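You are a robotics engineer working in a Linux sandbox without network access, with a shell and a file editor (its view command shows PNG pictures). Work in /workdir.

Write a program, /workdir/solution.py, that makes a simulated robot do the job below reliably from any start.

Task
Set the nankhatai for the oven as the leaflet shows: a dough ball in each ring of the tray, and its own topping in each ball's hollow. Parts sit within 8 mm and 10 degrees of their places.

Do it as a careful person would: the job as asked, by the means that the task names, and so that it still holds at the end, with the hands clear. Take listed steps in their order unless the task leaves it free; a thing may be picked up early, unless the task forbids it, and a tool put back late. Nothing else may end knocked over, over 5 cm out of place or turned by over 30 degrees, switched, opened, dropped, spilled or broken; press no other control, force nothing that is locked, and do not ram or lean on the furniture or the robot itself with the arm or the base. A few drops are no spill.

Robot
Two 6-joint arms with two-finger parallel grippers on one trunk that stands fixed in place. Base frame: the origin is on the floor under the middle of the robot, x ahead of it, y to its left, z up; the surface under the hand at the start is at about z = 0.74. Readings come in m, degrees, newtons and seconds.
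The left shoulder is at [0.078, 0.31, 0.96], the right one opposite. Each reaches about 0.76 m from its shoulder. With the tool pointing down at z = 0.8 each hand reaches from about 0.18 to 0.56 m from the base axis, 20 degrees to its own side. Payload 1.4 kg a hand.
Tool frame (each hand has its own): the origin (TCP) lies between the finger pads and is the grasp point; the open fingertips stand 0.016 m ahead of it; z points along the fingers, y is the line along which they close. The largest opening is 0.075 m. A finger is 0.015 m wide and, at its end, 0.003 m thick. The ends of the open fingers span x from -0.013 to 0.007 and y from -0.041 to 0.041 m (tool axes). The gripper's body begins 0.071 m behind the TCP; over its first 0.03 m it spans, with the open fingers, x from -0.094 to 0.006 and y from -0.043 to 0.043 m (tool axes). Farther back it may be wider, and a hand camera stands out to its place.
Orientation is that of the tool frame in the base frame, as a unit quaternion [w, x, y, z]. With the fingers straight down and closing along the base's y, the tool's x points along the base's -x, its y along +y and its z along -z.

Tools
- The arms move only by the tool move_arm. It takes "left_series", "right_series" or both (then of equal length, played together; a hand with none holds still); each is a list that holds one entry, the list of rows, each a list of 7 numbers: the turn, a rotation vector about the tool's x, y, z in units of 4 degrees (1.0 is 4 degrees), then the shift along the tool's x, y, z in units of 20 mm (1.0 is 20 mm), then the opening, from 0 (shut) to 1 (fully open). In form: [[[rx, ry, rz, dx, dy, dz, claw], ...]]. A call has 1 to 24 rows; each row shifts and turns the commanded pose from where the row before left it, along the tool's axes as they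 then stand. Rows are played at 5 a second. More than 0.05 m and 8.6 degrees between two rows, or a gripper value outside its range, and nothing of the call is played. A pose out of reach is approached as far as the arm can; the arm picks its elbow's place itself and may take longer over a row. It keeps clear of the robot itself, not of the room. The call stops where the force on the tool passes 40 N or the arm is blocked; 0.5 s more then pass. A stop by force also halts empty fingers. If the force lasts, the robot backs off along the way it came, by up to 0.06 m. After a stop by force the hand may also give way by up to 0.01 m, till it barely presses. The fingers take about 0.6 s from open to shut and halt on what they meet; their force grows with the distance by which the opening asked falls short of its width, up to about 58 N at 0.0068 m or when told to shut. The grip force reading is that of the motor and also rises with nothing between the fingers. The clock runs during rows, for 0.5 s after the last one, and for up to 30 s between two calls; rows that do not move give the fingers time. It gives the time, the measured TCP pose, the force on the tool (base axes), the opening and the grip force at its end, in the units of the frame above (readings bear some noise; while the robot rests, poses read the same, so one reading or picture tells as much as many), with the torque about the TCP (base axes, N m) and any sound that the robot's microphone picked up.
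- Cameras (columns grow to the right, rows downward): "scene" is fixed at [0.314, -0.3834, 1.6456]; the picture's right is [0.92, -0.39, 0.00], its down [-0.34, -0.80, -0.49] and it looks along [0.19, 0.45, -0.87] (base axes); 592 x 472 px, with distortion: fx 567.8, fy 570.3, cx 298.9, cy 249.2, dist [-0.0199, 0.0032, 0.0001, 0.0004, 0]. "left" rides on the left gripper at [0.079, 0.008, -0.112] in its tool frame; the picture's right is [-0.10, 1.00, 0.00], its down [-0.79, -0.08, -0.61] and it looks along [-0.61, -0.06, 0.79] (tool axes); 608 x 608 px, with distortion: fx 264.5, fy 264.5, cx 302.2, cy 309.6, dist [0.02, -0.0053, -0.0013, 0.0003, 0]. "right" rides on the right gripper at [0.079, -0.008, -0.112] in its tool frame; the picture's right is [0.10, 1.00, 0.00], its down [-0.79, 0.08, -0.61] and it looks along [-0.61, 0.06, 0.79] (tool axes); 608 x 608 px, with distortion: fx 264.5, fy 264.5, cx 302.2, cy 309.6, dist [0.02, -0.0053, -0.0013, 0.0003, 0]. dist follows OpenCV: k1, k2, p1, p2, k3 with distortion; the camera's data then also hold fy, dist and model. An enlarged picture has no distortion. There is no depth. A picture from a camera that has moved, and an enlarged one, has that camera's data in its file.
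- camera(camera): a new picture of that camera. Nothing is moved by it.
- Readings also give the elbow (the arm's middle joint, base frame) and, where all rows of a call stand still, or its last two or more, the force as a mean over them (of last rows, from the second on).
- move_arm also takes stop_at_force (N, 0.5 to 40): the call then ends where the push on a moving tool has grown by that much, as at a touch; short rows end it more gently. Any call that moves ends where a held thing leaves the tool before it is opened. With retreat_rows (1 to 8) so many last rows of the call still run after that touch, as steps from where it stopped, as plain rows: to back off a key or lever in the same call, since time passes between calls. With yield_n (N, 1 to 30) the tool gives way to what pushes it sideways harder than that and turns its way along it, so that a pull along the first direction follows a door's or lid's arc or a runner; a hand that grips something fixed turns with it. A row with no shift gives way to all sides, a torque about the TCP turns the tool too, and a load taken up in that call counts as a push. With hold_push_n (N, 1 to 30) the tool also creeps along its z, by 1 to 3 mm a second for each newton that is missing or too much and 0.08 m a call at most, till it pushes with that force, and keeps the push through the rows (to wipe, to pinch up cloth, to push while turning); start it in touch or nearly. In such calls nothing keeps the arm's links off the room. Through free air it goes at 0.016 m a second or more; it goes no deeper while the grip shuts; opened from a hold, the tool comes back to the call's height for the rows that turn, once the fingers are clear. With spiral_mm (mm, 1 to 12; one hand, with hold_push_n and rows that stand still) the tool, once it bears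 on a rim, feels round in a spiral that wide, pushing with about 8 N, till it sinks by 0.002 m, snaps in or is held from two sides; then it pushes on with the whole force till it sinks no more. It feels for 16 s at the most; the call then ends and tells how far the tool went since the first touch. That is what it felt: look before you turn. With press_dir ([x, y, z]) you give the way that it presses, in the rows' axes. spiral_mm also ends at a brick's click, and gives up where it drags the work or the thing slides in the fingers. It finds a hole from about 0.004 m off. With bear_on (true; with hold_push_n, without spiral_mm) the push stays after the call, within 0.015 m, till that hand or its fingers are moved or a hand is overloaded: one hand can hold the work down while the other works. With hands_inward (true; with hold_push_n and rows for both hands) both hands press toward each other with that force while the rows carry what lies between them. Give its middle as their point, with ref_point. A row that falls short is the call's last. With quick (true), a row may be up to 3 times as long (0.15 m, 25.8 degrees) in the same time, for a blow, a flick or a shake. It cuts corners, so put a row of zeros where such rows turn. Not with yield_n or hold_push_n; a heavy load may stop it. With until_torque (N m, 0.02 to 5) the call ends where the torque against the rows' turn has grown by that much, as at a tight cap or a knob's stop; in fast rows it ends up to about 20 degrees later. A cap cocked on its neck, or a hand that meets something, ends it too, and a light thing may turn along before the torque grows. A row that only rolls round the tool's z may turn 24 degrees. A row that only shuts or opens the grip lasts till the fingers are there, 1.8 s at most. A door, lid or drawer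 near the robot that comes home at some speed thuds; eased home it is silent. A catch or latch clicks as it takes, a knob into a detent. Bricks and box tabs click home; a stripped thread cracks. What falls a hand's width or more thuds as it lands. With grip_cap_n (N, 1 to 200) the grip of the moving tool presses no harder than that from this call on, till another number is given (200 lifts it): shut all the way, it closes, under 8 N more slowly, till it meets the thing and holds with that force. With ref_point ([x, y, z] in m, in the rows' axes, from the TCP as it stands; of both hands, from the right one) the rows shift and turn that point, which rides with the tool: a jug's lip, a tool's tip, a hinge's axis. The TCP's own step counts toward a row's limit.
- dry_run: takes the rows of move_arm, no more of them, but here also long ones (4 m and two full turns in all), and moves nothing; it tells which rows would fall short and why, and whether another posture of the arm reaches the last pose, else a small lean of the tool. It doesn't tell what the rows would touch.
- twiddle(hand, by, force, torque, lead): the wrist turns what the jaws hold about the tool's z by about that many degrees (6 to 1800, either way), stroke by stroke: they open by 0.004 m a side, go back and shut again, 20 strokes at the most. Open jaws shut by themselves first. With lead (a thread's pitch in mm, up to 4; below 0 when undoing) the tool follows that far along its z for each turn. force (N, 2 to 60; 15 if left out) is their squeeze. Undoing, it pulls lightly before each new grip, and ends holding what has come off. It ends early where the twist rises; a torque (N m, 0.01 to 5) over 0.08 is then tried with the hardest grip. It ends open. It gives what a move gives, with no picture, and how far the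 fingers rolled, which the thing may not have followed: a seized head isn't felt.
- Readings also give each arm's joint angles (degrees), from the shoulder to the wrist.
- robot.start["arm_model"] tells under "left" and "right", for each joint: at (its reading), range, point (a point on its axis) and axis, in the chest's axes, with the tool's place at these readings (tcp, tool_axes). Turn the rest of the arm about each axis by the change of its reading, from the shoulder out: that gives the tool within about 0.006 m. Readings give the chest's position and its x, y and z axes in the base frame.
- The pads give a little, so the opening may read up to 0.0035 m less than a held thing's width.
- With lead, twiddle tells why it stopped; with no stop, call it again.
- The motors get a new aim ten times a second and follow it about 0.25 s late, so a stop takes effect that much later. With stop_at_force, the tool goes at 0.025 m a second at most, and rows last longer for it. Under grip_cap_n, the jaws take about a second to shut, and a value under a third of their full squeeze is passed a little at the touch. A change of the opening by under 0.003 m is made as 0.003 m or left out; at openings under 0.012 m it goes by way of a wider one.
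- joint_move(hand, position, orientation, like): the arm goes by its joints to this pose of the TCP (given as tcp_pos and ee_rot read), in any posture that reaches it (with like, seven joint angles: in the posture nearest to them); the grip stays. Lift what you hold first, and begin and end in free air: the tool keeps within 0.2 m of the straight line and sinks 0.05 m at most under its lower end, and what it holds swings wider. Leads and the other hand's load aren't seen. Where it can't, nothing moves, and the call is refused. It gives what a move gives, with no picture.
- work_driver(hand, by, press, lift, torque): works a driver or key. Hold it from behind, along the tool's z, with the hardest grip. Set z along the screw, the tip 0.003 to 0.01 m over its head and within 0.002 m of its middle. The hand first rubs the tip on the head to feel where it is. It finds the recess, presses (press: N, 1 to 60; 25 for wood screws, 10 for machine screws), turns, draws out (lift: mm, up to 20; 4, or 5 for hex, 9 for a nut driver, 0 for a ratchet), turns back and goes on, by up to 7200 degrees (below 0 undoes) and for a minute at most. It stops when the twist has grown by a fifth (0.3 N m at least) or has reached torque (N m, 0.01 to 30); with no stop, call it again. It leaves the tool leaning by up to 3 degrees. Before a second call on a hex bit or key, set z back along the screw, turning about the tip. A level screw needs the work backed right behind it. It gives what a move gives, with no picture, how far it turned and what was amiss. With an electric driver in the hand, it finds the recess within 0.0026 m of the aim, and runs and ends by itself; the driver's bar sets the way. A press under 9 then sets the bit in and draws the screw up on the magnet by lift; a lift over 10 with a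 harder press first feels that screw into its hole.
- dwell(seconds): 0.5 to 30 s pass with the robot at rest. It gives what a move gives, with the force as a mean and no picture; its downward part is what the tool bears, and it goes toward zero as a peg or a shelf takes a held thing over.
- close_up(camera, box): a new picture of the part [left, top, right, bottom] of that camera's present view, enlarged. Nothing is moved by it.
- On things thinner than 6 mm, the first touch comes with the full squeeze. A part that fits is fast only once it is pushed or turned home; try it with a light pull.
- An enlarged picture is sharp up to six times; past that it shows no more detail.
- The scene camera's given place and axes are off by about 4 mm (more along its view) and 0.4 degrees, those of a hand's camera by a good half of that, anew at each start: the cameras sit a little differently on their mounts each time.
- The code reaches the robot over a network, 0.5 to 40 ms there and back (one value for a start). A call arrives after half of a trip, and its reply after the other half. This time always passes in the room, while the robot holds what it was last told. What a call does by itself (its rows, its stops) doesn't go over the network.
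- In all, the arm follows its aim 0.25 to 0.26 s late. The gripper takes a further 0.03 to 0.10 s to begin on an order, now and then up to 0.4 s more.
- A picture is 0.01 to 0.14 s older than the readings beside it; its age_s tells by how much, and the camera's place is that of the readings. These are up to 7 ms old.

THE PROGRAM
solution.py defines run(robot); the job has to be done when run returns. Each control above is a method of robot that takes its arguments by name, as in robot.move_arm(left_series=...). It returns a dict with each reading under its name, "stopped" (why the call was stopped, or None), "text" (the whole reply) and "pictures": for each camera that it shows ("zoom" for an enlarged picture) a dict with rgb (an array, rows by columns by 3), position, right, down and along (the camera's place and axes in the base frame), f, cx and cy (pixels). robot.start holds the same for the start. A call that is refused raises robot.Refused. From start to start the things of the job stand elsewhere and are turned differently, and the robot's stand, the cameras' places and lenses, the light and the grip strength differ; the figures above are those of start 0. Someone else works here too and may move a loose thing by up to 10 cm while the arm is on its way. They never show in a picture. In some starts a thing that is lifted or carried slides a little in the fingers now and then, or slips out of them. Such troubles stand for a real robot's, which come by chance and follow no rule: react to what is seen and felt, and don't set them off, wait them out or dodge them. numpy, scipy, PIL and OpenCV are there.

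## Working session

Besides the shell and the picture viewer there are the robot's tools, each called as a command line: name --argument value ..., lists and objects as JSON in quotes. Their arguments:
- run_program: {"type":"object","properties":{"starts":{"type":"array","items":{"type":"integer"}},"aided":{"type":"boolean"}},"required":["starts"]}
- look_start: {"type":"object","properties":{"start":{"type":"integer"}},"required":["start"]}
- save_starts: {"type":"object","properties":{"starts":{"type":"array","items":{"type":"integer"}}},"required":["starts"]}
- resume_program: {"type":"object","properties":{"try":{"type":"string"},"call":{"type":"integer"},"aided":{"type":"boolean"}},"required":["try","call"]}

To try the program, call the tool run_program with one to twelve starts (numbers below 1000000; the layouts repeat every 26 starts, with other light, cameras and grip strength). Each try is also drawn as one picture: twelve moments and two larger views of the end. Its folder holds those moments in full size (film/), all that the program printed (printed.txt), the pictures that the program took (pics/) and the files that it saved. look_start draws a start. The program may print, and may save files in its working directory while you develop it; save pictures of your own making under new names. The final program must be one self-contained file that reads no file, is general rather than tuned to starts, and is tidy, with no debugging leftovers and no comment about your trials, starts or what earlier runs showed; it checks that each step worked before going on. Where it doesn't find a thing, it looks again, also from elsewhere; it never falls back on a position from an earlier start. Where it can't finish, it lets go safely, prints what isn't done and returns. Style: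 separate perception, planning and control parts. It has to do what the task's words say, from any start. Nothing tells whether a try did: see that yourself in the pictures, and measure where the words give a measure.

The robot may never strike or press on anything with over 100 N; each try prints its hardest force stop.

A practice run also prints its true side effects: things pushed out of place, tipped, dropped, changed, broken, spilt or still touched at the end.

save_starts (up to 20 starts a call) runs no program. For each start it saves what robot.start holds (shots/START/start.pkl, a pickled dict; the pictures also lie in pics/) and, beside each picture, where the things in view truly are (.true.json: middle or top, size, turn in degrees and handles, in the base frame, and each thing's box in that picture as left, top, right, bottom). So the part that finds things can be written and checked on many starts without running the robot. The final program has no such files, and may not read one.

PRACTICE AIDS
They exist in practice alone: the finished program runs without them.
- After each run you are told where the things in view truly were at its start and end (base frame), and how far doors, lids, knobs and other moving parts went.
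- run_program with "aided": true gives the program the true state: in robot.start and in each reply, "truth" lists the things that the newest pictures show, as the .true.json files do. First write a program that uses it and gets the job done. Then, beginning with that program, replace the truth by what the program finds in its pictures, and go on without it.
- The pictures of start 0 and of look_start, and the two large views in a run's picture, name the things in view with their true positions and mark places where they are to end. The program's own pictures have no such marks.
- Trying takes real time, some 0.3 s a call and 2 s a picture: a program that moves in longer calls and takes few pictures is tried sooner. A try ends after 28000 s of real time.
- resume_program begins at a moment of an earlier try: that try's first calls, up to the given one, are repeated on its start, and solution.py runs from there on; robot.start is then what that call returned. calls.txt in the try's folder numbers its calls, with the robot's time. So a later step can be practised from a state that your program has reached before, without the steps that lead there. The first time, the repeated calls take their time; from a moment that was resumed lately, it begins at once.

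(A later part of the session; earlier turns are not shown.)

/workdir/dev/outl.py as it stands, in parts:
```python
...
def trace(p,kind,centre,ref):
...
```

```bash
cd /workdir && sed -n 160,200p runs/030_start52/trace.txt | sed 's/  */ /g' | cut -c1-210; echo ...; sed -n 318,335p runs/030_start52/trace.txt | sed 's/  */ /g' | cut -c1-210; sed -n 120,200p dev/trace.py
```

```text
[425 814s] hold [ 0.0 0.0 -0.0] [ 0.0 0.0 -0.0] ok w8.5/5.3N t75 | err [-0.7 -1.8 0.7] true t74 dyaw 0
[426 816s] settle True calls 1 miss [-0.9 1.4 -0.6] rot [ 0.3 0.1 0.2] elbow 121 F [-1.4, -0.3, 0.7]
[427 817s] opening 15.9 -> 15.5 calls 1 0.9s grip 0.0
[431 821s] observe: gone [] new ['almo(582,-371,749)0.66']
[433 826s] inspect almond [ 419.3 -326.6 746.6] t72 yaw50 27 | err [-0.7 -0.0 0.6] true t72 dyaw 0 
[433 826s] PLAN almond right w23.4 gap9.0 y-40 p-4 r-8 r0.36 -> ring None [ 480.0 -330.0 745.8] t32 yaw91 y1 p36 r0 drop 0.8 risk 2.15 1.4s
[435 832s] remeasure almond [-0.4 0.0 0.1] ok | err [-1.0 -0.0 0.7] true t72 dyaw 0
[437 836s] settle True calls 2 miss [-0.2 -0.2 0.7] rot [-0.2 -0.1 0.1] elbow 83 F [-2.5, 1.0, 1.0]
[438 837s] opening 21.9 -> 22.5 calls 1 0.9s grip 3.7
[439 837s] hold [ 0.1 0.0 -0.0] [-0.8 1.6 0.5] ok w22.5/3.7N t73 | err [-1.3 -0.4 0.8] true t72 dyaw 0
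[440 839s] slip stop
[443 844s] anchor [ 0.0 0.0 -0.0 -0.0 0.0 -0.0] [-0.0 0.0 -0.1] droop [-0.3 0.4 -0.1 0.3 -0.1 -0.1]
[444 844s] observe: gone [] new ['almo(421,-328,744)0.92']
[445 844s] no outline almond [ 480.0 -327.5 760.1]
[445 844s] hold LOST [ 0.0 0.0 0.0] [ 0.0 0.0 0.0] w22.0/0.1N t32 | err [ 60.1 0.1 14.1] true t72 dyaw 40
[447 846s] no outline almond [ 483.5 -327.2 772.9]
[447 846s] hold LOST [ 0.0 0.0 0.0] [ 0.0 0.0 0.0] w22.0/0.2N t31 | err [ 63.5 0.3 26.9] true t72 dyaw 40
[449 850s] opening 30.4 -> 30.0 calls 1 0.9s grip 0.1
[450 851s] TRANSFER FAILED
[455 858s] inspect almond [ 419.9 -326.5 746.6] t72 yaw51 42 | err [-0.1 1.0 0.6] true t72 dyaw 0 
[455 858s] PLAN almond right w23.4 gap9.0 y-39 p0 r-8 r0.33 -> ring None [ 510.0 -300.0 745.6] t29 yaw119 y29 p43 r-2 drop 0.8 risk 2.12 2.0s
[457 864s] remeasure almond [-0.9 -1.0 0.2] ok | err [-1.0 0.1 0.8] true t72 dyaw 0
[459 868s] settle True calls 2 miss [-0.1 -0.7 0.0] rot [-0.3 0.1 0.1] elbow 87 F [-4.4, 1.0, 1.3]
[460 869s] opening 21.9 -> 22.5 calls 1 0.9s grip 5.7
[461 869s] hold [ 0.2 -0.1 0.1] [-0.6 1.5 0.9] ok w22.5/5.7N t73 | err [-0.5 0.2 -0.0] true t72 dyaw 0
[465 875s] hold [ 0.0 0.0 0.0] [-0.0 -0.0 -0.0] ok w22.5/5.6N t30 | err [-0.6 -1.8 -0.1] true t29 dyaw 2
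[466 878s] settle True calls 1 miss [-0.0 0.4 0.5] rot [ 0.1 0.1 -0.0] elbow 117 F [-2.2, 1.5, 1.6]
[467 878s] opening 30.4 -> 30.7 calls 1 0.9s grip 0.1
[471 884s] TRAY MOVED [-0.3 -4.9] -0.014210887916307886
[474 892s] tray [ 543.0 125.1 744.0] t0 yaw-90
[479 902s] inspect almond [425.1 -50.3 746.6] t71 yaw-156 31 | err [-0.9 0.6 0.6] true t72 dyaw 0 
[479 902s] PLAN almond left w23.4 gap9.0 y-66 p44 r8 r0.46 -> ring None [ 360.0 150.0 744.5] t0 yaw-30 y60 p-27 r-0 drop 3.3 risk 1.42 2.4s
[481 908s] remeasure almond [ 0.6 -0.5 -0.5] ok | err [-0.2 0.1 0.0] true t72 dyaw 0
[483 912s] settle True calls 2 miss [ 0.4 0.7 0.4] rot [ 0.2 -0.2 0.2] elbow 113 F [-2.5, 1.5, 0.9]
[484 913s] opening 21.9 -> 22.7 calls 1 0.9s grip 4.2
[485 913s] hold [ 0.3 0.0 0.1] [ 1.3 -3.1 -0.1] ok w22.7/4.2N t71 | err [ 0.1 0.1 0.4] true t72 dyaw -1
[489 919s] hold [ 0.1 0.0 0.0] [ 0.1 -0.0 -0.1] ok w22.7/4.1N t22 | err [ 0.1 0.1 0.3] true t23 dyaw 0
[493 926s] hold [ 0.0 -0.0 -0.0] [ 0.0 0.0 -0.1] ok w22.7/4.3N t2 | err [-0.4 0.9 0.0] true t3 dyaw 0
[494 928s] settle True calls 1 miss [ 0.7 -0.2 1.1] rot [ 0.4 0.1 0.0] elbow 111 F [-1.7, 0.2, 0.4]
[495 929s] opening 30.4 -> 30.7 calls 1 0.9s grip 0.1
[501 939s] inspect almond [ 360.0 149.7 744.5] t0 yaw-31 24 | err [-0.9 0.6 0.5] true t0 dyaw -0 
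...
[813 1534s] inspect pistachio [ 473.9 124.4 763.0] t0 yaw-91 16 | err [ 0.9 84.3 1.0] true t0 dyaw -0 PLACE off [-0.9 -1.1 -0.0] turn 1.4 ring 7
[819 1550s] inspect pistachio [ 602.9 -242.1 753.0] t0 yaw-174 23 | err [ 129.8 -282.2 -9.0] true t0 dyaw -83 
[819 1550s] PLAN pistachio right w11.4 gap9.0 y6 p29 r-0 r0.17 -> ring None [ 480.0 -120.0 753.0] t0 yaw-60 y120 p29 r-0 drop 0.8 risk 0.88 1.5s
[821 1556s] remeasure pistachio [ 0.7 0.7 -0.2] ok | err [ 130.5 -281.5 -9.2] true t0 dyaw -83
[824 1562s] settle True calls 3 miss [ 0.3 0.3 0.9] rot [ 0.2 -0.3 0.1] elbow 67 F [-3.7, -0.4, 1.3]
[825 1563s] opening 10.2 -> 10.6 calls 1 1.0s grip 2.2
[826 1563s] hold [-0.1 0.1 -0.3] [-0.5 0.7 0.7] ok w10.6/2.2N t1 | err [ 130.4 -280.9 -9.5] true t0 dyaw -82
[830 1567s] hold [ 0.0 0.0 -0.1] [-0.0 0.1 -0.0] ok w10.6/2.2N t22 | err [ 43.2 -207.3 33.2] true t0 dyaw -91
[833 1575s] TRAY MOVED [-0.0 -5.5] -0.03342685232978431
[835 1576s] hold [-0.0 0.0 0.0] [-0.0 0.0 0.1] ok w10.6/1.5N t0 | err [ 4.7 -160.9 5.8] true t0 dyaw 31
[838 1583s] hold [ 0.0 -0.0 -0.1] [-0.0 0.1 -0.0] ok w10.6/2.0N t1 | err [ 130.7 -279.6 3.4] true t0 dyaw -82
[841 1588s] settle True calls 3 miss [ 0.4 0.0 0.1] rot [ 0.0 -0.1 -0.1] elbow 67 F [-4.5, -0.3, 0.6]
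[842 1589s] opening 18.5 -> 18.8 calls 1 0.9s grip 0.1
[846 1600s] tray [ 543.0 125.2 744.0] t0 yaw-90
[853 1618s] inspect pistachio [ 603.3 -241.9 753.0] t0 yaw-174 18 | err [ 129.8 -282.1 -9.0] true t0 dyaw -83 
[853 1618s] PLAN pistachio right w11.4 gap9.0 y7 p46 r-0 r0.23 -> ring 6 [ 471.3 212.5 763.0] t6 yaw-90 y90 p48 r-6 drop 1.5 risk 0.82 1.6s
[855 1624s] remeasure pistachio [ 0.0 0.9 -0.9] ok | err [ 129.8 -281.2 -9.9] true t0 dyaw -83
[856 1627s] settle True calls 1 miss [ 0.2 -0.3 -0.2] rot [-0.1 0.2 -0.2] elbow 95 F [-3.8, -1.2, 1.8]
    n = TAP.n; ok = old(a, goal, *b)
    P('  settle', ok, 'calls', TAP.n - n, 'miss', (apply(a.pose, FINGERTIP) - apply(goal, FINGERTIP)) * 1000, 'rot', rotation_between(goal, a.pose) / DEG, 'elbow %.0f' % (a.joints[2] / DEG), 'F', TAP.mv[a.side + '_wrist_force']); return ok
@hook(Arm, 'set_opening')
def _(old, a, w):
    n, c = TAP.n, TAP.clock; old(a, w); P('  opening %.1f -> %.1f' % (w * 1000, a.opening * 1000), 'calls', TAP.n - n, '%.1fs' % (TAP.clock - c), 'grip', TAP.mv[a.side + '_grip_force'])
@hook(Transfer, 'measure_hold')
def _(old, t, *spread):
    before = t.held_pose(); r = old(t, *spread); d = difference(before, t.held_pose())
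    P('  hold' if r else '  hold LOST', d[:3] * 1000, d[3:] / DEG, fits(), 'w%.1f/%.1fN' % (t.arm.opening * 1000, TAP.mv[t.arm.side + '_grip_force']), 't%.0f' % (tilt(t.held_pose()) / DEG), vs_truth(t.part.kind, t.held_pose())); return r
@hook(G, 'adapt_move')
def _(old, model, world, part, move, rng):
    new = old(model, world, part, move, rng)
    if not new or new.ring != move.ring or length(new.setting[:3, 3] - move.setting[:3, 3]) > 0.01: P('  ADAPT', move.ring, '->', new and (new.ring, pdesc(new.setting)))
    return new
@hook(G, 'plan_twist')
def _(old, models, world, ball, nut, angle, rng):
    mv = old(models, world, ball, nut, angle, rng); P('TWIST %.0f' % (angle / DEG), mv and (mv.side, desc(ball.pose @ mv.grasp.holds), desc(mv.release), 'risk %.2f' % mv.risk)); return mv
@hook(Job, 'clear_away')
def _(old, j, part): P('CLEAR', part.kind, part.centre * 1000, part.exact); return old(j, part)
@hook(Scout, 'review')
def _(old, s): P('REVIEW'); return old(s)
@hook(G, 'is_same_tray')
def _(old, a, b):
    ok = old(a, b); LOG.setdefault('trays', []).append((TAP.n, difference(b, a)))
    if not ok: P('TRAY MOVED', difference(b, a)[:2] * 1000, difference(b, a)[5] / DEG)
    return ok
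@hook(Transfer, 'run')
def _(old, t):
    ok = old(t)
    if not ok: P('TRANSFER FAILED')
    return ok
_run = run
def run(robot):
    global TAP
    TAP = Tap(robot); t0 = time.time()
    try: _run(TAP)
    except TimeoutError: print('dev cap')
    except Exception: print(traceback.format_exc()[-900:])
    P('real %.0fs cpu %.0fs' % (time.time() - t0, time.process_time())); dump()
```

```bash
cd /workdir && sed -n 140,300p runs/030_start53/trace.txt | sed 's/  */ /g' | cut -c1-200
```

```text
[400 751s] opening 21.9 -> 22.7 calls 1 0.9s grip 3.0
[401 751s] hold [ 0.3 0.1 -0.4] [-1.1 -1.9 -1.0] ok w22.7/3.0N t2 | err [ 1.5 -1.9 -0.7] true t3 dyaw -1
[405 756s] hold [-0.0 0.0 -0.1] [-0.0 -0.0 0.0] ok w22.7/3.4N t33 | err [-0.6 0.7 0.9] true t32 dyaw -0
[409 764s] hold [ 0.0 0.0 -0.1] [ 0.1 0.0 -0.0] ok w22.7/3.5N t1 | err [ 0.1 0.7 0.0] true t2 dyaw -1
[412 771s] settle True calls 3 miss [-0.2 -0.6 -0.0] rot [-0.9 -0.2 -0.1] elbow 71 F [-4.8, 1.1, 1.1]
[413 772s] opening 30.4 -> 30.8 calls 1 0.9s grip 0.0
[419 783s] inspect almond [ 602.2 169.4 762.5] t0 yaw-89 30 | err [-1.5 0.5 0.5] true t0 dyaw 1 PLACE off [-1.0 -0.9 -0.0] turn 1.7 ring 0
[426 802s] inspect almond [ 629.7 -132.9 746.5] t71 yaw-72 28 | err [ 2.0 -0.5 0.5] true t72 dyaw 0 
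[426 802s] PLAN almond right w23.4 gap6.0 y17 p30 r10 r0.72 -> ring None [360.0 -90.0 746.7] t54 yaw4 y94 p47 r1 drop 0.8 risk 2.89 1.2s
[428 807s] remeasure almond [-0.3 1.0 0.3] ok | err [ 1.7 0.5 0.8] true t72 dyaw 0
[433 816s] settle True calls 5 miss [ 0.2 -0.2 0.7] rot [-0.3 0.1 -0.3] elbow 60 F [1.2, 0.2, 0.6]
[434 816s] opening 21.9 -> 21.9 calls 1 0.7s grip 0.9
[435 816s] hold [ 0.0 -0.1 -0.2] [ 2.4 1.1 -0.9] ok w21.9/0.9N t72 | err [ 2.5 0.0 0.8] true t72 dyaw -2
[439 822s] no outline almond [346.4 -41.9 819.6]
[439 822s] hold LOST [ 0.0 0.0 0.0] [ 0.0 0.0 0.0] w21.6/0.1N t100 | err [-78.3 115.7 75.6] true t0 dyaw -121
[441 824s] no outline almond [345.1 -41.4 824.8]
[441 824s] hold LOST [ 0.0 0.0 0.0] [ 0.0 0.0 0.0] w21.6/0.1N t100 | err [-79.6 116.1 80.8] true t0 dyaw -121
[443 828s] opening 30.4 -> 30.8 calls 1 0.9s grip 0.0
[444 829s] TRANSFER FAILED
[450 840s] inspect almond [ 627.4 -128.9 746.6] t74 yaw-70 18 | err [-0.4 2.4 0.6] true t72 dyaw -1 
[450 840s] PLAN almond right w23.4 gap6.0 y20 p33 r7 r1.34 -> ring None [ 360.0 90.0 746.9] t56 yaw2 y92 p51 r-4 drop 0.8 risk 3.66 1.3s
[450 840s] FREEING ('right', 'w21.9', 'y0 p32 r0', 'r0.87', '[ 540.0 -210.0 754.6] t74 yaw-70', 'risk 1.17')
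[452 848s] remeasure almond [ 1.0 -1.4 0.1] ok | err [ 0.6 1.0 0.7] true t72 dyaw -1
[453 850s] settle True calls 1 miss [-0.5 0.3 0.6] rot [-0.1 -0.0 0.1] elbow 63 F [-4.0, -1.1, 0.6]
[454 851s] opening 20.4 -> 20.0 calls 1 0.9s grip 0.0
[455 852s] opening 39.9 -> 40.0 calls 1 0.9s grip 0.1
[456 853s] opening 19.4 -> 18.9 calls 1 0.9s grip 0.0
[457 854s] opening 39.9 -> 40.0 calls 1 1.0s grip 0.1
[458 855s] opening 18.4 -> 18.1 calls 1 0.9s grip 0.0
[459 856s] opening 39.9 -> 40.0 calls 1 0.9s grip 0.0
[460 858s] TRANSFER FAILED
[488 912s] observe: gone [] new ['almo(431,222,757)0.76', 'almo(637,-41,748)0.70']
[488 912s] survey False [[191.0, 190.0], [231.0, 229.0]] pist(471,-297)0.94 pist(630,-282)0.93 pist(507,-135)0.90 almo(425,-159)0.88 cher(513,-278)0.84 cher(438,-195)0.81 cher(436,-241)0.80 card(603,1
[493 934s] inspect almond [ 630.3 -133.2 747.6] t70 yaw-53 21 | err [ 0.6 -0.8 1.6] true t72 dyaw -0 
[493 934s] PLAN almond right w23.4 gap6.0 y37 p35 r8 r0.94 -> ring None [ 300.0 60.0 746.4] t55 yaw10 y100 p50 r11 drop 0.8 risk 3.11 1.1s
[493 934s] FREEING ('right', 'w21.1', 'y10 p34 r-0', 'r0.98', '[ 540.0 -210.0 754.5] t70 yaw-53', 'risk 1.29')
[495 941s] remeasure almond [ 0.4 1.7 -0.3] ok | err [ 1.0 0.9 1.2] true t72 dyaw -0
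[498 947s] settle True calls 3 miss [ 0.8 -0.2 0.6] rot [-0.1 -0.0 0.0] elbow 67 F [-4.0, -1.9, 0.5]
[499 948s] opening 19.7 -> 20.0 calls 1 0.9s grip 0.5
[500 948s] opening 39.1 -> 39.2 calls 1 0.9s grip 0.1
[501 950s] opening 18.7 -> 19.4 calls 1 1.0s grip 1.6
[502 950s] hold [ 0.3 0.3 0.8] [ 1.7 1.2 3.6] ok w19.4/1.6N t70 | err [ 1.4 0.7 -0.0] true t69 dyaw -3
[506 956s] hold [ 0.2 -0.1 0.0] [-0.2 -0.2 0.4] ok w19.4/1.2N t101 | err [ 2.8 1.0 2.0] true t100 dyaw -2
[509 962s] hold [ 0.1 0.1 -0.0] [-0.1 -0.3 0.3] ok w19.4/1.3N t70 | err [ 2.0 0.3 -0.1] true t69 dyaw -2
[510 964s] settle True calls 1 miss [-1.6 0.1 -0.3] rot [ 0.3 0.3 0.1] elbow 108 F [-3.0, -0.9, 1.0]
[511 965s] opening 28.1 -> 28.4 calls 1 1.0s grip 0.1
[517 976s] inspect almond [ 537.9 -209.5 754.6] t72 yaw-51 25 | err [ 1.9 -0.1 0.6] true t72 dyaw 0 
[517 976s] PLAN almond right w23.4 gap9.0 y41 p9 r5 r0.47 -> ring None [300.0 -90.0 746.4] t42 yaw28 y119 p38 r-5 drop 0.8 risk 2.34 1.7s
[519 982s] remeasure almond [ 1.1 0.6 0.1] ok | err [ 3.0 0.6 0.7] true t72 dyaw 0
[521 986s] settle True calls 2 miss [ 0.8 0.0 0.5] rot [ 0.0 -0.1 0.1] elbow 61 F [-3.9, -0.1, -0.1]
[522 987s] opening 21.9 -> 22.7 calls 1 1.0s grip 3.4
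[523 987s] hold [-0.2 0.2 -0.1] [ 0.2 -0.1 -0.6] ok w22.7/3.4N t72 | err [ 3.0 0.6 0.6] true t72 dyaw -0
[527 991s] hold [-0.0 0.0 -0.0] [ 0.0 0.0 0.0] ok w22.7/3.7N t82 | err [ 0.9 -0.2 0.6] true t82 dyaw 0
[530 996s] hold [-0.0 -0.0 -0.1] [-0.0 0.1 -0.0] ok w22.7/4.0N t42 | err [ 1.8 -1.2 -0.9] true t43 dyaw -0
[532 1000s] settle True calls 2 miss [-0.6 -0.3 0.5] rot [-0.1 -0.2 0.2] elbow 135 F [-2.2, -0.2, 0.9]
[533 1001s] opening 30.4 -> 30.8 calls 1 0.9s grip 0.0
[539 1012s] inspect almond [301.6 -96.3 744.5] t0 yaw33 14 | err [ 1.5 -2.2 0.5] true t0 dyaw 1 
[539 1012s] PLAN almond right w23.4 gap9.0 y123 p42 r0 r0.41 -> ring 2 [598.8 -1.5 762.5] t0 yaw-91 y-0 p42 r0 drop 2.9 risk 0.66 1.8s
[541 1020s] remeasure almond [ 1.2 0.1 -0.7] ok | err [ 2.7 -2.0 -0.3] true t0 dyaw 1
[542 1022s] settle True calls 1 miss [ 0.3 0.5 -0.1] rot [-0.2 -0.3 0.3] elbow 124 F [-2.4, -0.8, 1.3]
[543 1023s] opening 21.9 -> 22.7 calls 1 0.9s grip 3.5
[544 1023s] hold [ 0.0 0.0 0.0] [ 0.0 0.0 0.0] BAD,BAD w22.7/3.5N t0 | err [ 2.4 -0.9 -1.3] true t2 dyaw 1
[548 1028s] hold [-0.4 0.2 0.1] [ 0.0 -0.2 0.3] ok w22.7/3.6N t49 | err [ 0.8 -0.5 -0.1] true t49 dyaw -1
[552 1037s] hold [-0.0 0.2 -0.0] [-0.7 0.0 0.2] ok w22.7/4.0N t1 | err [ 1.2 0.9 0.1] true t2 dyaw 1
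[554 1041s] settle False calls 2 miss [ 1.9 0.6 3.8] rot [-0.3 -0.6 -0.2] elbow 64 F [-4.9, -3.5, 1.0]
[558 1044s] hold [ 0.0 0.0 0.1] [-0.3 -0.0 0.1] ok w22.7/4.2N t1 | err [ 1.1 0.1 -0.9] true t1 dyaw 1
[560 1048s] settle False calls 2 miss [-0.0 -0.0 4.2] rot [-0.2 -0.4 -0.2] elbow 65 F [-3.8, -3.0, 2.2]
[564 1051s] hold [-0.0 -0.0 -0.1] [-0.2 0.0 0.0] ok w22.7/4.3N t1 | err [ 0.4 0.8 -1.6] true t1 dyaw 0
[566 1056s] settle True calls 2 miss [-0.9 -0.1 -0.2] rot [-0.0 -0.2 -0.1] elbow 66 F [-4.7, -4.1, 0.9]
[567 1057s] opening 30.4 -> 30.8 calls 1 0.7s grip 0.1
[571 1064s] TRAY MOVED [ -0.3 -85.2] 0.045986264561111156
[574 1074s] tray [ 535.5 84.9 744.0] t0 yaw-91
[579 1082s] inspect almond [598.1 -0.4 762.5] t0 yaw-99 31 | err [-0.6 -0.7 0.5] true t0 dyaw 0 PLACE off [-0.7 1.1 -0.0] turn 8.8 ring None
[579 1082s] PLAN almond right w13.8 gap6.0 y80 p50 r-0 r0.96 -> ring 2 [598.8 -1.5 762.5] t6 yaw-91 y89 p52 r-5 drop 1.1 risk 1.44 1.5s
[579 1082s] TWIST 9 ('right', 'y28 p43 r0', 'y37 p43 r0', 'risk 0.32')
[583 1097s] remeasure cardamom [-0.7 0.6 -0.4] ok | err [ 0.4 -0.2 0.1] true t0 dyaw 0
[584 1099s] settle True calls 1 miss [-1.3 -0.4 -1.0] rot [ 0.0 0.2 0.0] elbow 76 F [-4.4, -3.2, 2.0]
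[585 1100s] opening 38.1 -> 38.1 calls 1 1.0s grip 0.7
[586 1100s] hold [ 0.0 0.0 0.0] [ 0.0 0.0 0.0] BAD,BAD w38.1/0.7N t0 | err [ 0.3 0.1 0.1] true t0 dyaw 0
[591 1110s] settle True calls 5 miss [ 0.6 0.3 0.6] rot [-0.3 -0.4 -0.3] elbow 75 F [-4.2, -2.3, -0.3]
[592 1111s] opening 48.4 -> 48.1 calls 1 0.9s grip 0.1
[598 1120s] inspect cardamom [600.8 -0.3 752.5] t0 yaw-54 30 | err [ 1.1 0.5 0.5] true t0 dyaw 0 PLACE off [-1.3 0.8 0.0] turn 0.0 ring 2
[601 1125s] TRAY MOVED [ 0.3 -84.9] 0.0886459368923085
[604 1136s] tray [ 533.7 85.3 744.0] t0 yaw-91
[609 1148s] inspect almond [ 599.0 0.5 762.5] t0 yaw-91 18 | err [ 1.3 0.9 0.5] true t0 dyaw 1 PLACE off [-1.8 0.8 -0.0] turn 0.2 ring 2
[618 1170s] inspect almond [ 424.9 -157.7 744.5] t0 yaw95 8,21 | err [ 4.0 -0.2 0.5] true t0 dyaw 0 
[618 1170s] PLAN almond right w23.4 gap6.0 y5 p9 r-1 r0.78 -> ring None [360.0 -30.0 744.5] t0 yaw165 y75 p9 r-1 drop 0.8 risk 1.65 1.4s
[620 1175s] remeasure almond [-0.8 -0.6 1.0] ok | err [ 3.2 -0.8 1.4] true t0 dyaw 0
[621 1178s] settle True calls 1 miss [-0.2 0.3 0.2] rot [-0.3 -0.2 -0.2] elbow 105 F [-3.6, -0.7, 0.8]
[622 1179s] opening 21.9 -> 22.1 calls 1 0.9s grip 0.1
[623 1180s] opening 35.4 -> 35.1 calls 1 1.0s grip 0.1
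[624 1181s] opening 20.9 -> 21.3 calls 1 0.9s grip 0.8
[625 1181s] hold [ 0.0 0.0 -0.0] [ 0.8 -0.6 0.8] ok w21.3/0.8N t1 | err [ 3.2 -1.0 1.4] true t0 dyaw 1
[629 1186s] no outline almond [ 393.8 9.6 817.2]
[629 1186s] hold LOST [ 0.0 0.0 0.0] [ 0.0 0.0 0.0] w21.3/0.1N t6 | err [-29.1 166.7 73.2] true t0 dyaw 22
[631 1187s] no outline almond [ 393.4 10.1 823.8]
[631 1187s] hold LOST [ 0.0 0.0 0.0] [ 0.0 0.0 0.0] w21.3/0.0N t6 | err [-29.5 167.2 79.8] true t0 dyaw 22
[633 1191s] opening 30.4 -> 30.2 calls 1 0.7s grip 0.0
[634 1192s] TRANSFER FAILED
[639 1199s] inspect almond [ 425.3 -159.2 744.0] t0 yaw95 16 | err [ 4.4 -1.7 -0.0] true t0 dyaw 0 
[639 1199s] PLAN almond right w23.4 gap4.5 y5 p46 r0 r0.88 -> ring None [360.0 -60.0 744.5] t0 yaw180 y90 p46 r0 drop 0.8 risk 1.86 1.3s
[639 1199s] FREEING ('right', 'w23.3', 'y0 p45 r0', 'r0.70', '[ 360.0 -150.0 744.5] t0 yaw70', 'risk 0.96')
[641 1208s] remeasure almond [-1.2 0.3 -0.7] ok | err [ 3.2 -1.4 -0.7] true t0 dyaw 0
[643 1212s] settle True calls 2 miss [-0.3 -0.1 -0.0] rot [ 0.1 -0.0 0.3] elbow 143 F [-1.3, -2.3, 1.5]
[644 1213s] opening 21.8 -> 22.4 calls 1 0.7s grip 0.5
[645 1214s] opening 32.3 -> 32.4 calls 1 0.9s grip 0.1
[646 1215s] opening 20.8 -> 20.8 calls 1 0.9s grip 2.0
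[647 1215s] hold [ 6.2 0.4 0.2] [ 0.0 35.0 -0.2] BAD,ok w20.8/2.0N t35 | err [ 6.4 -0.2 -1.6] true t8 dyaw -19
[651 1220s] hold LOST [ 0.0 0.0 0.0] [ 0.0 0.0 0.0] BAD,BAD w20.3/0.0N t35 | err [-56.9 5.0 13.4] true t0 dyaw -47
[653 1222s] hold LOST [ 0.0 0.0 0.0] [ 0.0 0.0 0.0] BAD,BAD w20.3/0.0N t35 | err [-56.6 5.0 21.8] true t0 dyaw -47
[655 1225s] opening 30.3 -> 30.2 calls 1 0.7s grip 0.0
[656 1226s] TRANSFER FAILED
[682 1274s] observe: gone ['pist(471,-297,747)0.94', 'almo(431,222,757)0.76'] new ['pist(463,-320,745)0.92', 'almo(428,220,757)0.72']
[682 1274s] survey False [[191.0, 192.0], [230.0, 230.0]] pist(630,-282)0.93 pist(507,-135)0.90 cher(513,-278)0.84 cher(438,-195)0.81 cher(436,-241)0.80 card(603,170)0.92 card(601,86)0.92 rose(535,171
[687 1298s] inspect almond [ 426.9 -159.4 744.3] t0 yaw116 19 | err [ 4.0 -0.9 0.3] true t0 dyaw 0 
[687 1298s] PLAN NONE almond
[687 1298s] FREEING ('right', 'w22.3', 'y5 p12 r-0', 'r1.03', '[ 360.0 -150.0 744.5] t0 yaw116', 'risk 1.18')
[689 1306s] remeasure almond [-0.4 -0.4 1.1] ok | err [ 3.6 -1.3 1.4] true t0 dyaw 0
[692 1312s] settle True calls 3 miss [ 0.2 0.2 0.5] rot [ 0.1 0.2 0.0] elbow 109 F [-3.0, -0.9, -0.2]
[693 1313s] opening 20.8 -> 20.8 calls 1 0.9s grip 0.1
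[694 1314s] opening 34.3 -> 33.8 calls 1 0.9s grip 0.1
[695 1315s] opening 19.8 -> 19.7 calls 1 0.9s grip 0.7
[696 1315s] hold [-0.2 -0.2 -0.3] [ 1.5 0.1 2.1] ok w19.7/0.7N t2 | err [ 3.4 -0.6 0.1] true t2 dyaw 3
[700 1319s] no outline almond [ 359.0 -152.0 756.6]
[700 1319s] hold LOST [ 0.0 0.0 0.0] [ 0.0 0.0 0.0] w19.7/0.0N t1 | err [-64.0 6.7 12.6] true t0 dyaw 3
[702 1321s] no outline almond [ 358.8 -152.0 764.9]
[702 1321s] hold LOST [ 0.0 0.0 0.0] [ 0.0 0.0 0.0] w19.7/0.0N t1 | err [-64.2 6.8 20.9] true t0 dyaw 3
[704 1324s] opening 29.3 -> 29.7 calls 1 0.9s grip 0.0
[705 1325s] TRANSFER FAILED
[710 1331s] inspect almond [ 426.9 -161.0 743.9] t0 yaw116 17 | err [ 4.0 -1.5 -0.1] true t0 dyaw 1 
[710 1331s] PLAN NONE almond
[710 1331s] FREEING ('right', 'w21.8', 'y0 p13 r0', 'r1.07', '[ 360.0 -150.0 744.5] t0 yaw116', 'risk 1.23')
[712 1340s] remeasure almond [-0.1 0.6 1.0] ok | err [ 3.9 -0.9 0.9] true t0 dyaw 1
[714 1344s] settle True calls 2 miss [-0.4 -0.2 -1.1] rot [-0.3 -0.0 0.2] elbow 109 F [-2.8, -1.0, 0.9]
[715 1345s] opening 20.3 -> 20.5 calls 1 0.7s grip 4.3
[716 1345s] hold [ 0.2 0.4 0.2] [ 1.8 -0.5 1.8] ok w20.5/4.3N t2 | err [ 4.1 -1.1 0.2] true t0 dyaw 3
[720 1349s] hold [ 0.0 -0.0 0.0] [-0.1 -0.0 0.1] ok w20.5/4.8N t2 | err [ 3.8 -1.2 0.2] true t0 dyaw 3
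[721 1352s] settle True calls 1 miss [-0.1 -0.1 1.0] rot [ 0.2 -0.0 0.1] elbow 123 F [-2.2, -1.2, 0.3]
[722 1353s] opening 28.8 -> 28.6 calls 1 0.9s grip 0.1
[728 1365s] inspect almond [ 360.0 -154.1 744.5] t0 yaw116 14 | err [ 4.0 -3.4 0.5] true t0 dyaw 0 
[728 1365s] PLAN almond right w13.8 gap9.0 y116 p1 r0 r0.11 -> ring None [360.0 -60.0 744.5] t0 yaw150 y150 p1 r0 drop 0.8 risk 1.00 1.6s
[730 1371s] remeasure almond [ 0.2 1.2 0.8] ok | err [ 4.2 -2.2 1.2] true t0 dyaw 0
[735 1380s] settle True calls 5 miss [ 0.2 0.0 -0.3] rot [ 0.1 -0.1 0.5] elbow 121 F [-1.0, -1.5, 1.8]
[736 1381s] opening 12.4 -> 13.2 calls 1 0.9s grip 5.5
[737 1381s] hold [-0.2 -0.2 -0.1] [-0.2 0.2 -0.6] ok w13.2/5.5N t0 | err [ 4.1 -2.3 0.1] true t2 dyaw 1
[741 1385s] hold [-0.0 0.1 0.0] [ 0.0 0.0 0.1] ok w13.2/5.3N t0 | err [ 3.5 -2.1 0.9] true t1 dyaw 0
[742 1388s] settle True calls 1 miss [ 1.3 -0.6 0.0] rot [ 0.1 -0.2 0.1] elbow 111 F [-1.0, -1.6, 0.5]
[743 1389s] opening 20.8 -> 21.1 calls 1 0.9s grip 0.1
[749 1399s] inspect almond [359.5 -60.5 744.5] t0 yaw150 20 | err [ 2.5 -1.8 0.5] true t0 dyaw 1 
[755 1414s] no outline almond [ 428.4 219.6 757.0]
[758 1418s] no outline almond [ 428.4 219.6 757.0]
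[759 1418s] observe: gone ['almo(428,220,757)0.72'] new []
[759 1418s] inspect almond [ 428.4 219.6 757.0] GONE | err [-174.8 48.1 -5.0] true t0 dyaw 90
[774 1443s] inspect almond [636.9 -40.5 748.0] MIRAGE | err [ 39.6 -39.7 -14.0] true t0 dyaw 92
[774 1443s] PLAN almond left w23.4 gap9.0 y-120 p32 r-0 r0.40 -> ring 1 [ 600.5 86.2 762.5] t0 yaw-91 y-1 p32 r-0 drop 3.0 risk 0.61 0.9s
[777 1452s] remeasure almond [ 1.1 -0.3 0.1] ok | err [ 3.6 -2.1 0.5] true t0 dyaw 1
[782 1461s] settle True calls 5 miss [-0.4 -1.1 -0.4] rot [-0.1 -0.1 -0.1] elbow 90 F [-2.3, 2.3, 1.2]
[783 1462s] opening 21.9 -> 22.7 calls 1 1.0s grip 5.4
[784 1462s] hold [ 0.3 -0.2 -0.0] [-0.5 -0.7 -0.3] ok w22.7/5.4N t1 | err [ 3.1 -2.3 -0.5] true t1 dyaw -0
[788 1467s] hold [ 0.0 0.0 0.0] [ 0.0 0.0 0.0] BAD w22.7/5.1N t40 | err [ 1.8 0.0 -0.3] true t40 dyaw 0
[792 1475s] hold [ 0.0 -0.0 -0.0] [ 0.0 0.0 -0.0] ok w22.7/5.3N t1 | err [ 1.7 0.3 0.1] true t1 dyaw -0
```

```bash
cd /workdir && cat > dev/fails.py <<'EOF'
import sys, re, glob, collections
# classify failed transfers of runs
cnt = collections.Counter()
for d in sorted(sum((glob.glob(f'/workdir/runs/{r}_start*') for r in sys.argv[1].split(',')), [])):
    L = open(d + '/trace.txt').read().split('\n')
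    last = 0
    for i, l in enumerate(L):
        if ' PLAN ' in l or 'TWIST' in l: last = i
        if 'TRANSFER FAILED' in l:
            blk = L[last:i]; t = '\n'.join(blk)
            kind = re.search(r'remeasure (\w+)', t); kind = kind.group(1) if kind else '?'
            why = 'changed' if 'CHANGED' in t else 'lost' if 'LOST' in t else 'settle-take' if 'settle False' in t and 'opening' not in t else 'pinch' if 'hold' not in t and 'opening' in t else 'setdown' if 'settle False' in t else 'adapt' if 'ADAPT' in t else 'other'
            cnt[why, kind] += 1
            if len(sys.argv) > 2 and why in sys.argv[2].split(','):
                print(d[-11:], why, kind); print('\n'.join('   ' + re.sub(' +', ' ', b)[:170] for b in blk + L[i + 1:i + 3]))
for k, v in sorted(cnt.items()): print(k, v)
EOF
python dev/fails.py 030
```

```text
('changed', 'cardamom') 2
('changed', 'cherry') 17
('changed', 'cocoa') 3
('changed', 'pistachio') 1
('lost', 'almond') 8
('lost', 'pistachio') 1
('pinch', 'almond') 1
('pinch', 'pistachio') 2
('setdown', 'almond') 1
('setdown', 'cherry') 3
('setdown', 'pistachio') 1
('setdown', 'rose') 1
('settle-take', 'almond') 12
('settle-take', 'cardamom') 4
('settle-take', 'cherry') 9
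('settle-take', 'cocoa') 6
('settle-take', 'pistachio') 5
('settle-take', 'rose') 2
```

```bash
cd /workdir && python dev/fails.py 030 settle-take | grep -E 'settle|start' | cut -c1-150 | head -90
```

```text
030_start52 settle-take cardamom
   [115 250s] settle False calls 2 miss [ 1.9 0.5 3.6] rot [ 0.4 -0.4 0.0] elbow 96 F [-2.5, -0.8, 1.0]
030_start52 settle-take rose
   [218 441s] settle False calls 3 miss [ 1.9 0.6 4.7] rot [-0.2 -0.8 -0.2] elbow 76 F [-3.8, -1.2, 0.9]
030_start52 settle-take rose
   [259 519s] settle False calls 3 miss [ 1.6 -0.0 3.1] rot [-0.2 -0.5 0.0] elbow 65 F [-4.0, -1.2, 0.9]
030_start52 settle-take cocoa
   [353 683s] settle False calls 3 miss [ 2.3 0.5 4.1] rot [-0.6 -0.9 -0.4] elbow 63 F [-4.5, -2.6, 1.4]
030_start52 settle-take pistachio
   [904 1715s] settle False calls 3 miss [ 1.3 -1.7 3.9] rot [-0.0 -0.9 0.2] elbow 70 F [-3.7, 3.7, 1.0]
030_start53 settle-take cardamom
   [153 296s] settle False calls 2 miss [ 1.3 -1.0 3.6] rot [-0.3 -0.6 -0.0] elbow 98 F [-3.6, 0.8, 0.9]
030_start55 settle-take pistachio
   [845 1573s] settle False calls 2 miss [ 0.8 -0.7 3.8] rot [ 0.4 0.3 -0.3] elbow 111 F [-1.7, 0.7, 5.0]
030_start55 settle-take pistachio
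   [855 1595s] settle False calls 2 miss [ 0.8 -0.8 4.2] rot [ 0.4 0.1 -0.3] elbow 109 F [-1.2, 0.6, 4.3]
030_start55 settle-take pistachio
   [895 1691s] settle False calls 2 miss [-0.5 0.7 10.2] rot [ 0.6 0.8 0.3] elbow 105 F [-0.8, 2.5, 7.2]
030_start57 settle-take cardamom
   [114 243s] settle False calls 3 miss [ 2.6 1.1 3.4] rot [ 0.1 -0.4 0.1] elbow 81 F [-2.8, -1.0, 1.3]
030_start57 settle-take cherry
   [570 1066s] settle False calls 2 miss [ 1.2 1.1 6.9] rot [-0.7 -0.5 0.2] elbow 102 F [-2.7, -2.1, 5.7]
030_start57 settle-take cherry
   [612 1159s] settle False calls 6 miss [ 0.5 0.2 3.3] rot [-0.7 -0.6 0.3] elbow 96 F [-3.5, -2.7, 5.6]
030_start57 settle-take cherry
   [717 1379s] settle False calls 3 miss [ 0.2 -0.2 3.6] rot [ 0.2 0.5 -0.0] elbow 74 F [-1.4, -0.4, 3.9]
030_start60 settle-take cocoa
   [297 579s] settle False calls 2 miss [ 1.3 -0.3 3.8] rot [ 0.4 -0.3 -0.2] elbow 59 F [-3.4, -0.9, 0.5]
030_start60 settle-take cocoa
   [308 603s] settle False calls 2 miss [ 0.9 0.9 3.2] rot [ 0.7 -0.2 0.3] elbow 60 F [-4.3, -0.8, 0.8]
030_start66 settle-take cocoa
   [354 680s] settle False calls 3 miss [ 1.6 0.9 3.9] rot [ 0.1 -0.5 0.0] elbow 61 F [-4.0, -1.0, 0.6]
030_start66 settle-take almond
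   [396 766s] settle False calls 2 miss [ 0.8 0.8 10.7] rot [-1.3 -0.3 0.4] elbow 119 F [-5.3, -1.8, 15.2]
030_start66 settle-take almond
   [409 794s] settle False calls 2 miss [ 0.6 2.0 9.5] rot [-0.8 0.3 0.6] elbow 121 F [-2.5, 0.3, 12.3]
030_start66 settle-take cherry
   [671 1308s] settle False calls 2 miss [-0.7 -0.8 3.1] rot [-0.3 0.1 0.1] elbow 114 F [-1.0, -1.6, 4.6]
030_start66 settle-take cherry
   [761 1494s] settle False calls 3 miss [ 1.5 -0.7 5.4] rot [-0.3 -0.8 0.2] elbow 58 F [-2.5, 2.1, 1.3]
030_start66 settle-take cherry
   [776 1533s] settle False calls 3 miss [ 0.6 -0.6 3.3] rot [ 0.1 -0.9 0.4] elbow 66 F [-2.6, 3.8, 1.4]
030_start66 settle-take cherry
   [814 1619s] settle False calls 2 miss [-0.7 -0.9 3.0] rot [-0.6 0.2 -0.1] elbow 57 F [-3.1, 3.7, 1.1]
030_start71 settle-take cardamom
   [156 314s] settle False calls 2 miss [ 1.8 -0.7 4.8] rot [-0.2 -0.6 -0.1] elbow 88 F [-3.4, -0.7, 1.4]
030_start71 settle-take cocoa
   [388 721s] settle False calls 3 miss [ 2.0 0.1 3.2] rot [ 0.1 -0.5 -0.2] elbow 57 F [-4.7, -1.7, 0.5]
030_start71 settle-take almond
   [453 843s] settle False calls 2 miss [-0.6 -0.6 8.2] rot [-0.1 0.4 -0.0] elbow 100 F [-2.2, -1.2, 8.0]
030_start71 settle-take almond
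   [463 865s] settle False calls 2 miss [-0.0 -0.3 8.7] rot [-0.6 0.5 0.4] elbow 101 F [-2.9, -1.4, 7.9]
030_start71 settle-take almond
   [562 1072s] settle False calls 2 miss [ 0.0 -0.7 4.8] rot [ 0.4 0.6 -0.6] elbow 125 F [-2.5, 0.6, 8.2]
030_start71 settle-take almond
   [578 1106s] settle False calls 8 miss [-0.3 0.5 2.8] rot [ 0.4 0.2 -0.5] elbow 125 F [-1.2, 0.8, 9.4]
030_start71 settle-take almond
   [770 1457s] settle False calls 3 miss [ 3.5 -0.0 3.0] rot [-0.5 -0.4 -0.2] elbow 59 F [-4.1, 0.4, 1.2]
030_start71 settle-take pistachio
   [1283 2393s] settle False calls 3 miss [ 1.2 0.7 4.4] rot [ 0.5 -0.2 -0.0] elbow 65 F [-3.8, 0.5, 0.8]
030_start73 settle-take cocoa
   [320 603s] settle False calls 2 miss [ 1.5 1.8 4.4] rot [ 0.4 -0.5 0.0] elbow 71 F [-4.1, -1.4, 1.6]
030_start73 settle-take cherry
   [725 1401s] settle False calls 2 miss [-0.2 0.2 8.7] rot [-0.2 0.6 0.1] elbow 63 F [-5.2, -1.1, 4.6]
030_start75 settle-take almond
   [400 750s] settle False calls 3 miss [-0.1 0.5 3.1] rot [-0.0 0.3 0.2] elbow 115 F [-1.9, -1.8, 5.3]
030_start75 settle-take almond
   [410 771s] settle False calls 2 miss [ 0.5 0.3 3.6] rot [-0.2 0.3 -0.1] elbow 112 F [-0.6, 0.4, 3.8]
030_start75 settle-take almond
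   [446 852s] settle False calls 2 miss [-1.7 -1.1 9.3] rot [-0.4 0.7 0.1] elbow 111 F [-2.7, -0.2, 9.1]
030_start75 settle-take almond
   [457 874s] settle False calls 3 miss [ 0.8 0.1 3.7] rot [ 0.0 0.3 0.2] elbow 111 F [-1.0, 0.5, 5.2]
030_start75 settle-take almond
   [583 1099s] settle False calls 2 miss [ 1.4 -1.4 3.2] rot [-0.7 0.0 0.1] elbow 37 F [-5.4, 4.0, 0.6]
030_start75 settle-take cherry
   [828 1550s] settle False calls 2 miss [ 0.8 -0.8 3.9] rot [-0.4 -0.3 -0.1] elbow 60 F [-3.1, 2.8, 0.2]
('settle-take', 'almond') 12
('settle-take', 'cardamom') 4
('settle-take', 'cherry') 9
('settle-take', 'cocoa') 6
('settle-take', 'pistachio') 5
('settle-take', 'rose') 2
```

```bash
cd /workdir && python dev/fails.py 030 changed | grep -A4 -E 'changed cherry' | grep -vE '^--|PLAN' | cut -c1-150 | head -70
```

```text
030_start55 changed cherry
   [547 1007s] remeasure cherry CHANGED BAD | err [ 1.0 -0.1 0.0] true t0 dyaw 0
   [553 1017s] inspect cherry [ 450.3 -256.8 747.0] t0 yaw0 48 | err [ 1.4 -0.2 0.0] true t0 dyaw 0 
030_start57 changed cherry
   [559 1040s] remeasure cherry CHANGED BAD | err [-0.3 0.2 -6.4] true t180 dyaw 0
   [565 1051s] inspect cherry [ 485.2 -224.7 755.0] t180 yaw165 20 | err [ 0.2 -0.6 0.0] true t180 dyaw 0 
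030_start57 changed cherry
   [639 1210s] remeasure cherry CHANGED BAD | err [ 0.2 -0.7 0.0] true t180 dyaw 0
   [645 1221s] inspect cherry [ 477.6 -209.7 755.0] t180 yaw165 59 | err [-1.3 0.4 0.0] true t180 dyaw 0 
   [650 1230s] inspect cherry [ 495.8 -111.9 755.0] t0 yaw0 59 | err [-0.1 -0.8 0.0] true t0 dyaw 0 
030_start57 changed cherry
   [678 1290s] remeasure cherry CHANGED BAD | err [-1.3 0.4 0.0] true t180 dyaw 0
   [707 1341s] observe: gone ['cher(478,-210,755)0.81'] new ['cher(479,-211,755)0.83', 'almo(433,256,757)0.79']
   [707 1341s] survey False [[191.0, 192.0], [229.0, 229.0]] pist(554,-223)0.94 pist(409,-48)0.92 pist(536,-139)0.91 card(601,206)0.91 almo(432,-3)0.7
030_start66 changed cherry
   [661 1287s] remeasure cherry CHANGED BAD | err [-1.3 -0.2 0.3] true t118 dyaw 0
   [667 1296s] inspect cherry [ 303.9 -209.1 748.5] t117 yaw-88 54 | err [-0.5 0.3 0.5] true t118 dyaw 0 
030_start69 changed cherry
   [527 1018s] remeasure cherry CHANGED BAD | err [-0.2 -0.6 0.5] true t161 dyaw 0
   [534 1029s] inspect cherry [484.7 -26.8 747.5] t159 yaw-113 30 | err [-0.4 1.0 0.5] true t161 dyaw 0 
030_start69 changed cherry
   [536 1037s] remeasure cherry CHANGED BAD | err [-0.4 1.0 0.5] true t161 dyaw 0
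   [564 1084s] observe: gone [] new ['almo(429,267,757)0.77', 'cher(591,-362,751)0.61']
   [564 1084s] survey False [[192.0, 192.0], [229.0, 228.0]] pist(600,-58)0.97 pist(603,-155)0.96 pist(512,-131)0.91 cher(550,-155)0.84 cher(448,-206)
030_start73 changed cherry
   [536 1006s] remeasure cherry CHANGED BAD | err [-0.8 -0.6 0.3] true t161 dyaw 0
   [544 1024s] inspect cherry [502.2 -85.2 747.3] t164 yaw-52 38 | err [-0.6 0.2 0.3] true t161 dyaw 0 
030_start73 changed cherry
   [548 1037s] remeasure cherry CHANGED BAD | err [-0.6 0.2 0.3] true t161 dyaw 0
   [575 1088s] observe: gone [] new ['almo(652,175,757)0.85', 'almo(402,158,757)0.71']
   [575 1088s] survey False [[192.0, 193.0], [229.0, 229.0]] pist(532,-140)0.93 pist(417,-172)0.93 pist(606,-224)0.90 cher(515,-178)0.83 cher(543,-227
030_start73 changed cherry
   [609 1167s] remeasure cherry CHANGED BAD | err [-1.8 0.6 0.0] true t180 dyaw 0
   [617 1184s] inspect cherry [ 360.7 -115.8 747.0] t180 yaw165 65 | err [-1.2 2.2 0.0] true t180 dyaw 0 
030_start73 changed cherry
   [621 1197s] remeasure cherry CHANGED BAD | err [-1.2 2.2 0.0] true t180 dyaw 0
   [647 1244s] observe: gone ['almo(652,175,757)0.85', 'almo(402,158,757)0.71'] new ['almo(642,170,757)0.77']
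   [647 1244s] survey False [[192.0, 191.0], [229.0, 228.0]] pist(532,-140)0.93 pist(417,-172)0.93 pist(606,-224)0.90 cher(515,-178)0.83 cher(543,-227
030_start73 changed cherry
   [715 1379s] remeasure cherry CHANGED BAD | err [-0.9 2.7 0.0] true t180 dyaw 0
   [721 1389s] inspect cherry [ 360.8 -116.9 747.0] t180 yaw165 64 | err [-1.1 1.1 0.0] true t180 dyaw 0 
030_start73 changed cherry
   [731 1411s] FREEING None
   [735 1424s] remeasure cherry CHANGED BAD | err [-1.2 2.4 0.0] true t180 dyaw 0
   [763 1474s] survey False [[192.0, 194.0], [229.0, 228.0]] pist(532,-140)0.93 pist(417,-172)0.93 pist(606,-224)0.90 card(539,-16)0.90 card(627,-10)0
030_start73 changed cherry
   [768 1499s] FREEING None
   [770 1504s] remeasure cherry CHANGED BAD | err [-1.4 2.4 0.0] true t180 dyaw 0
   [776 1514s] inspect cherry [ 361.0 -115.9 747.0] t180 yaw165 54 | err [-0.9 2.0 0.0] true t180 dyaw 0 
030_start73 changed cherry
   [1074 2061s] FREEING None
   [1077 2072s] remeasure cherry CHANGED BAD | err [-0.9 2.0 0.0] true t180 dyaw 0
   [1085 2088s] inspect cherry [ 361.0 -115.4 747.0] t180 yaw165 76 | err [-0.9 2.6 0.0] true t180 dyaw 0 
030_start73 changed cherry
   [1085 2088s] FREEING None
   [1089 2102s] remeasure cherry CHANGED ok | err [-0.9 2.6 0.0] true t180 dyaw 0
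   [1097 2120s] inspect cherry [ 360.1 -115.8 747.0] t180 yaw165 67 | err [-1.8 2.2 0.0] true t180 dyaw 0 
030_start73 changed cherry
   [1097 2120s] FREEING None
   [1101 2132s] remeasure cherry CHANGED BAD | err [-1.8 2.2 0.0] true t180 dyaw 0
   [1109 2149s] inspect cherry [ 361.1 -117.5 747.0] t180 yaw165 67 | err [-0.8 0.4 0.0] true t180 dyaw 0 
```

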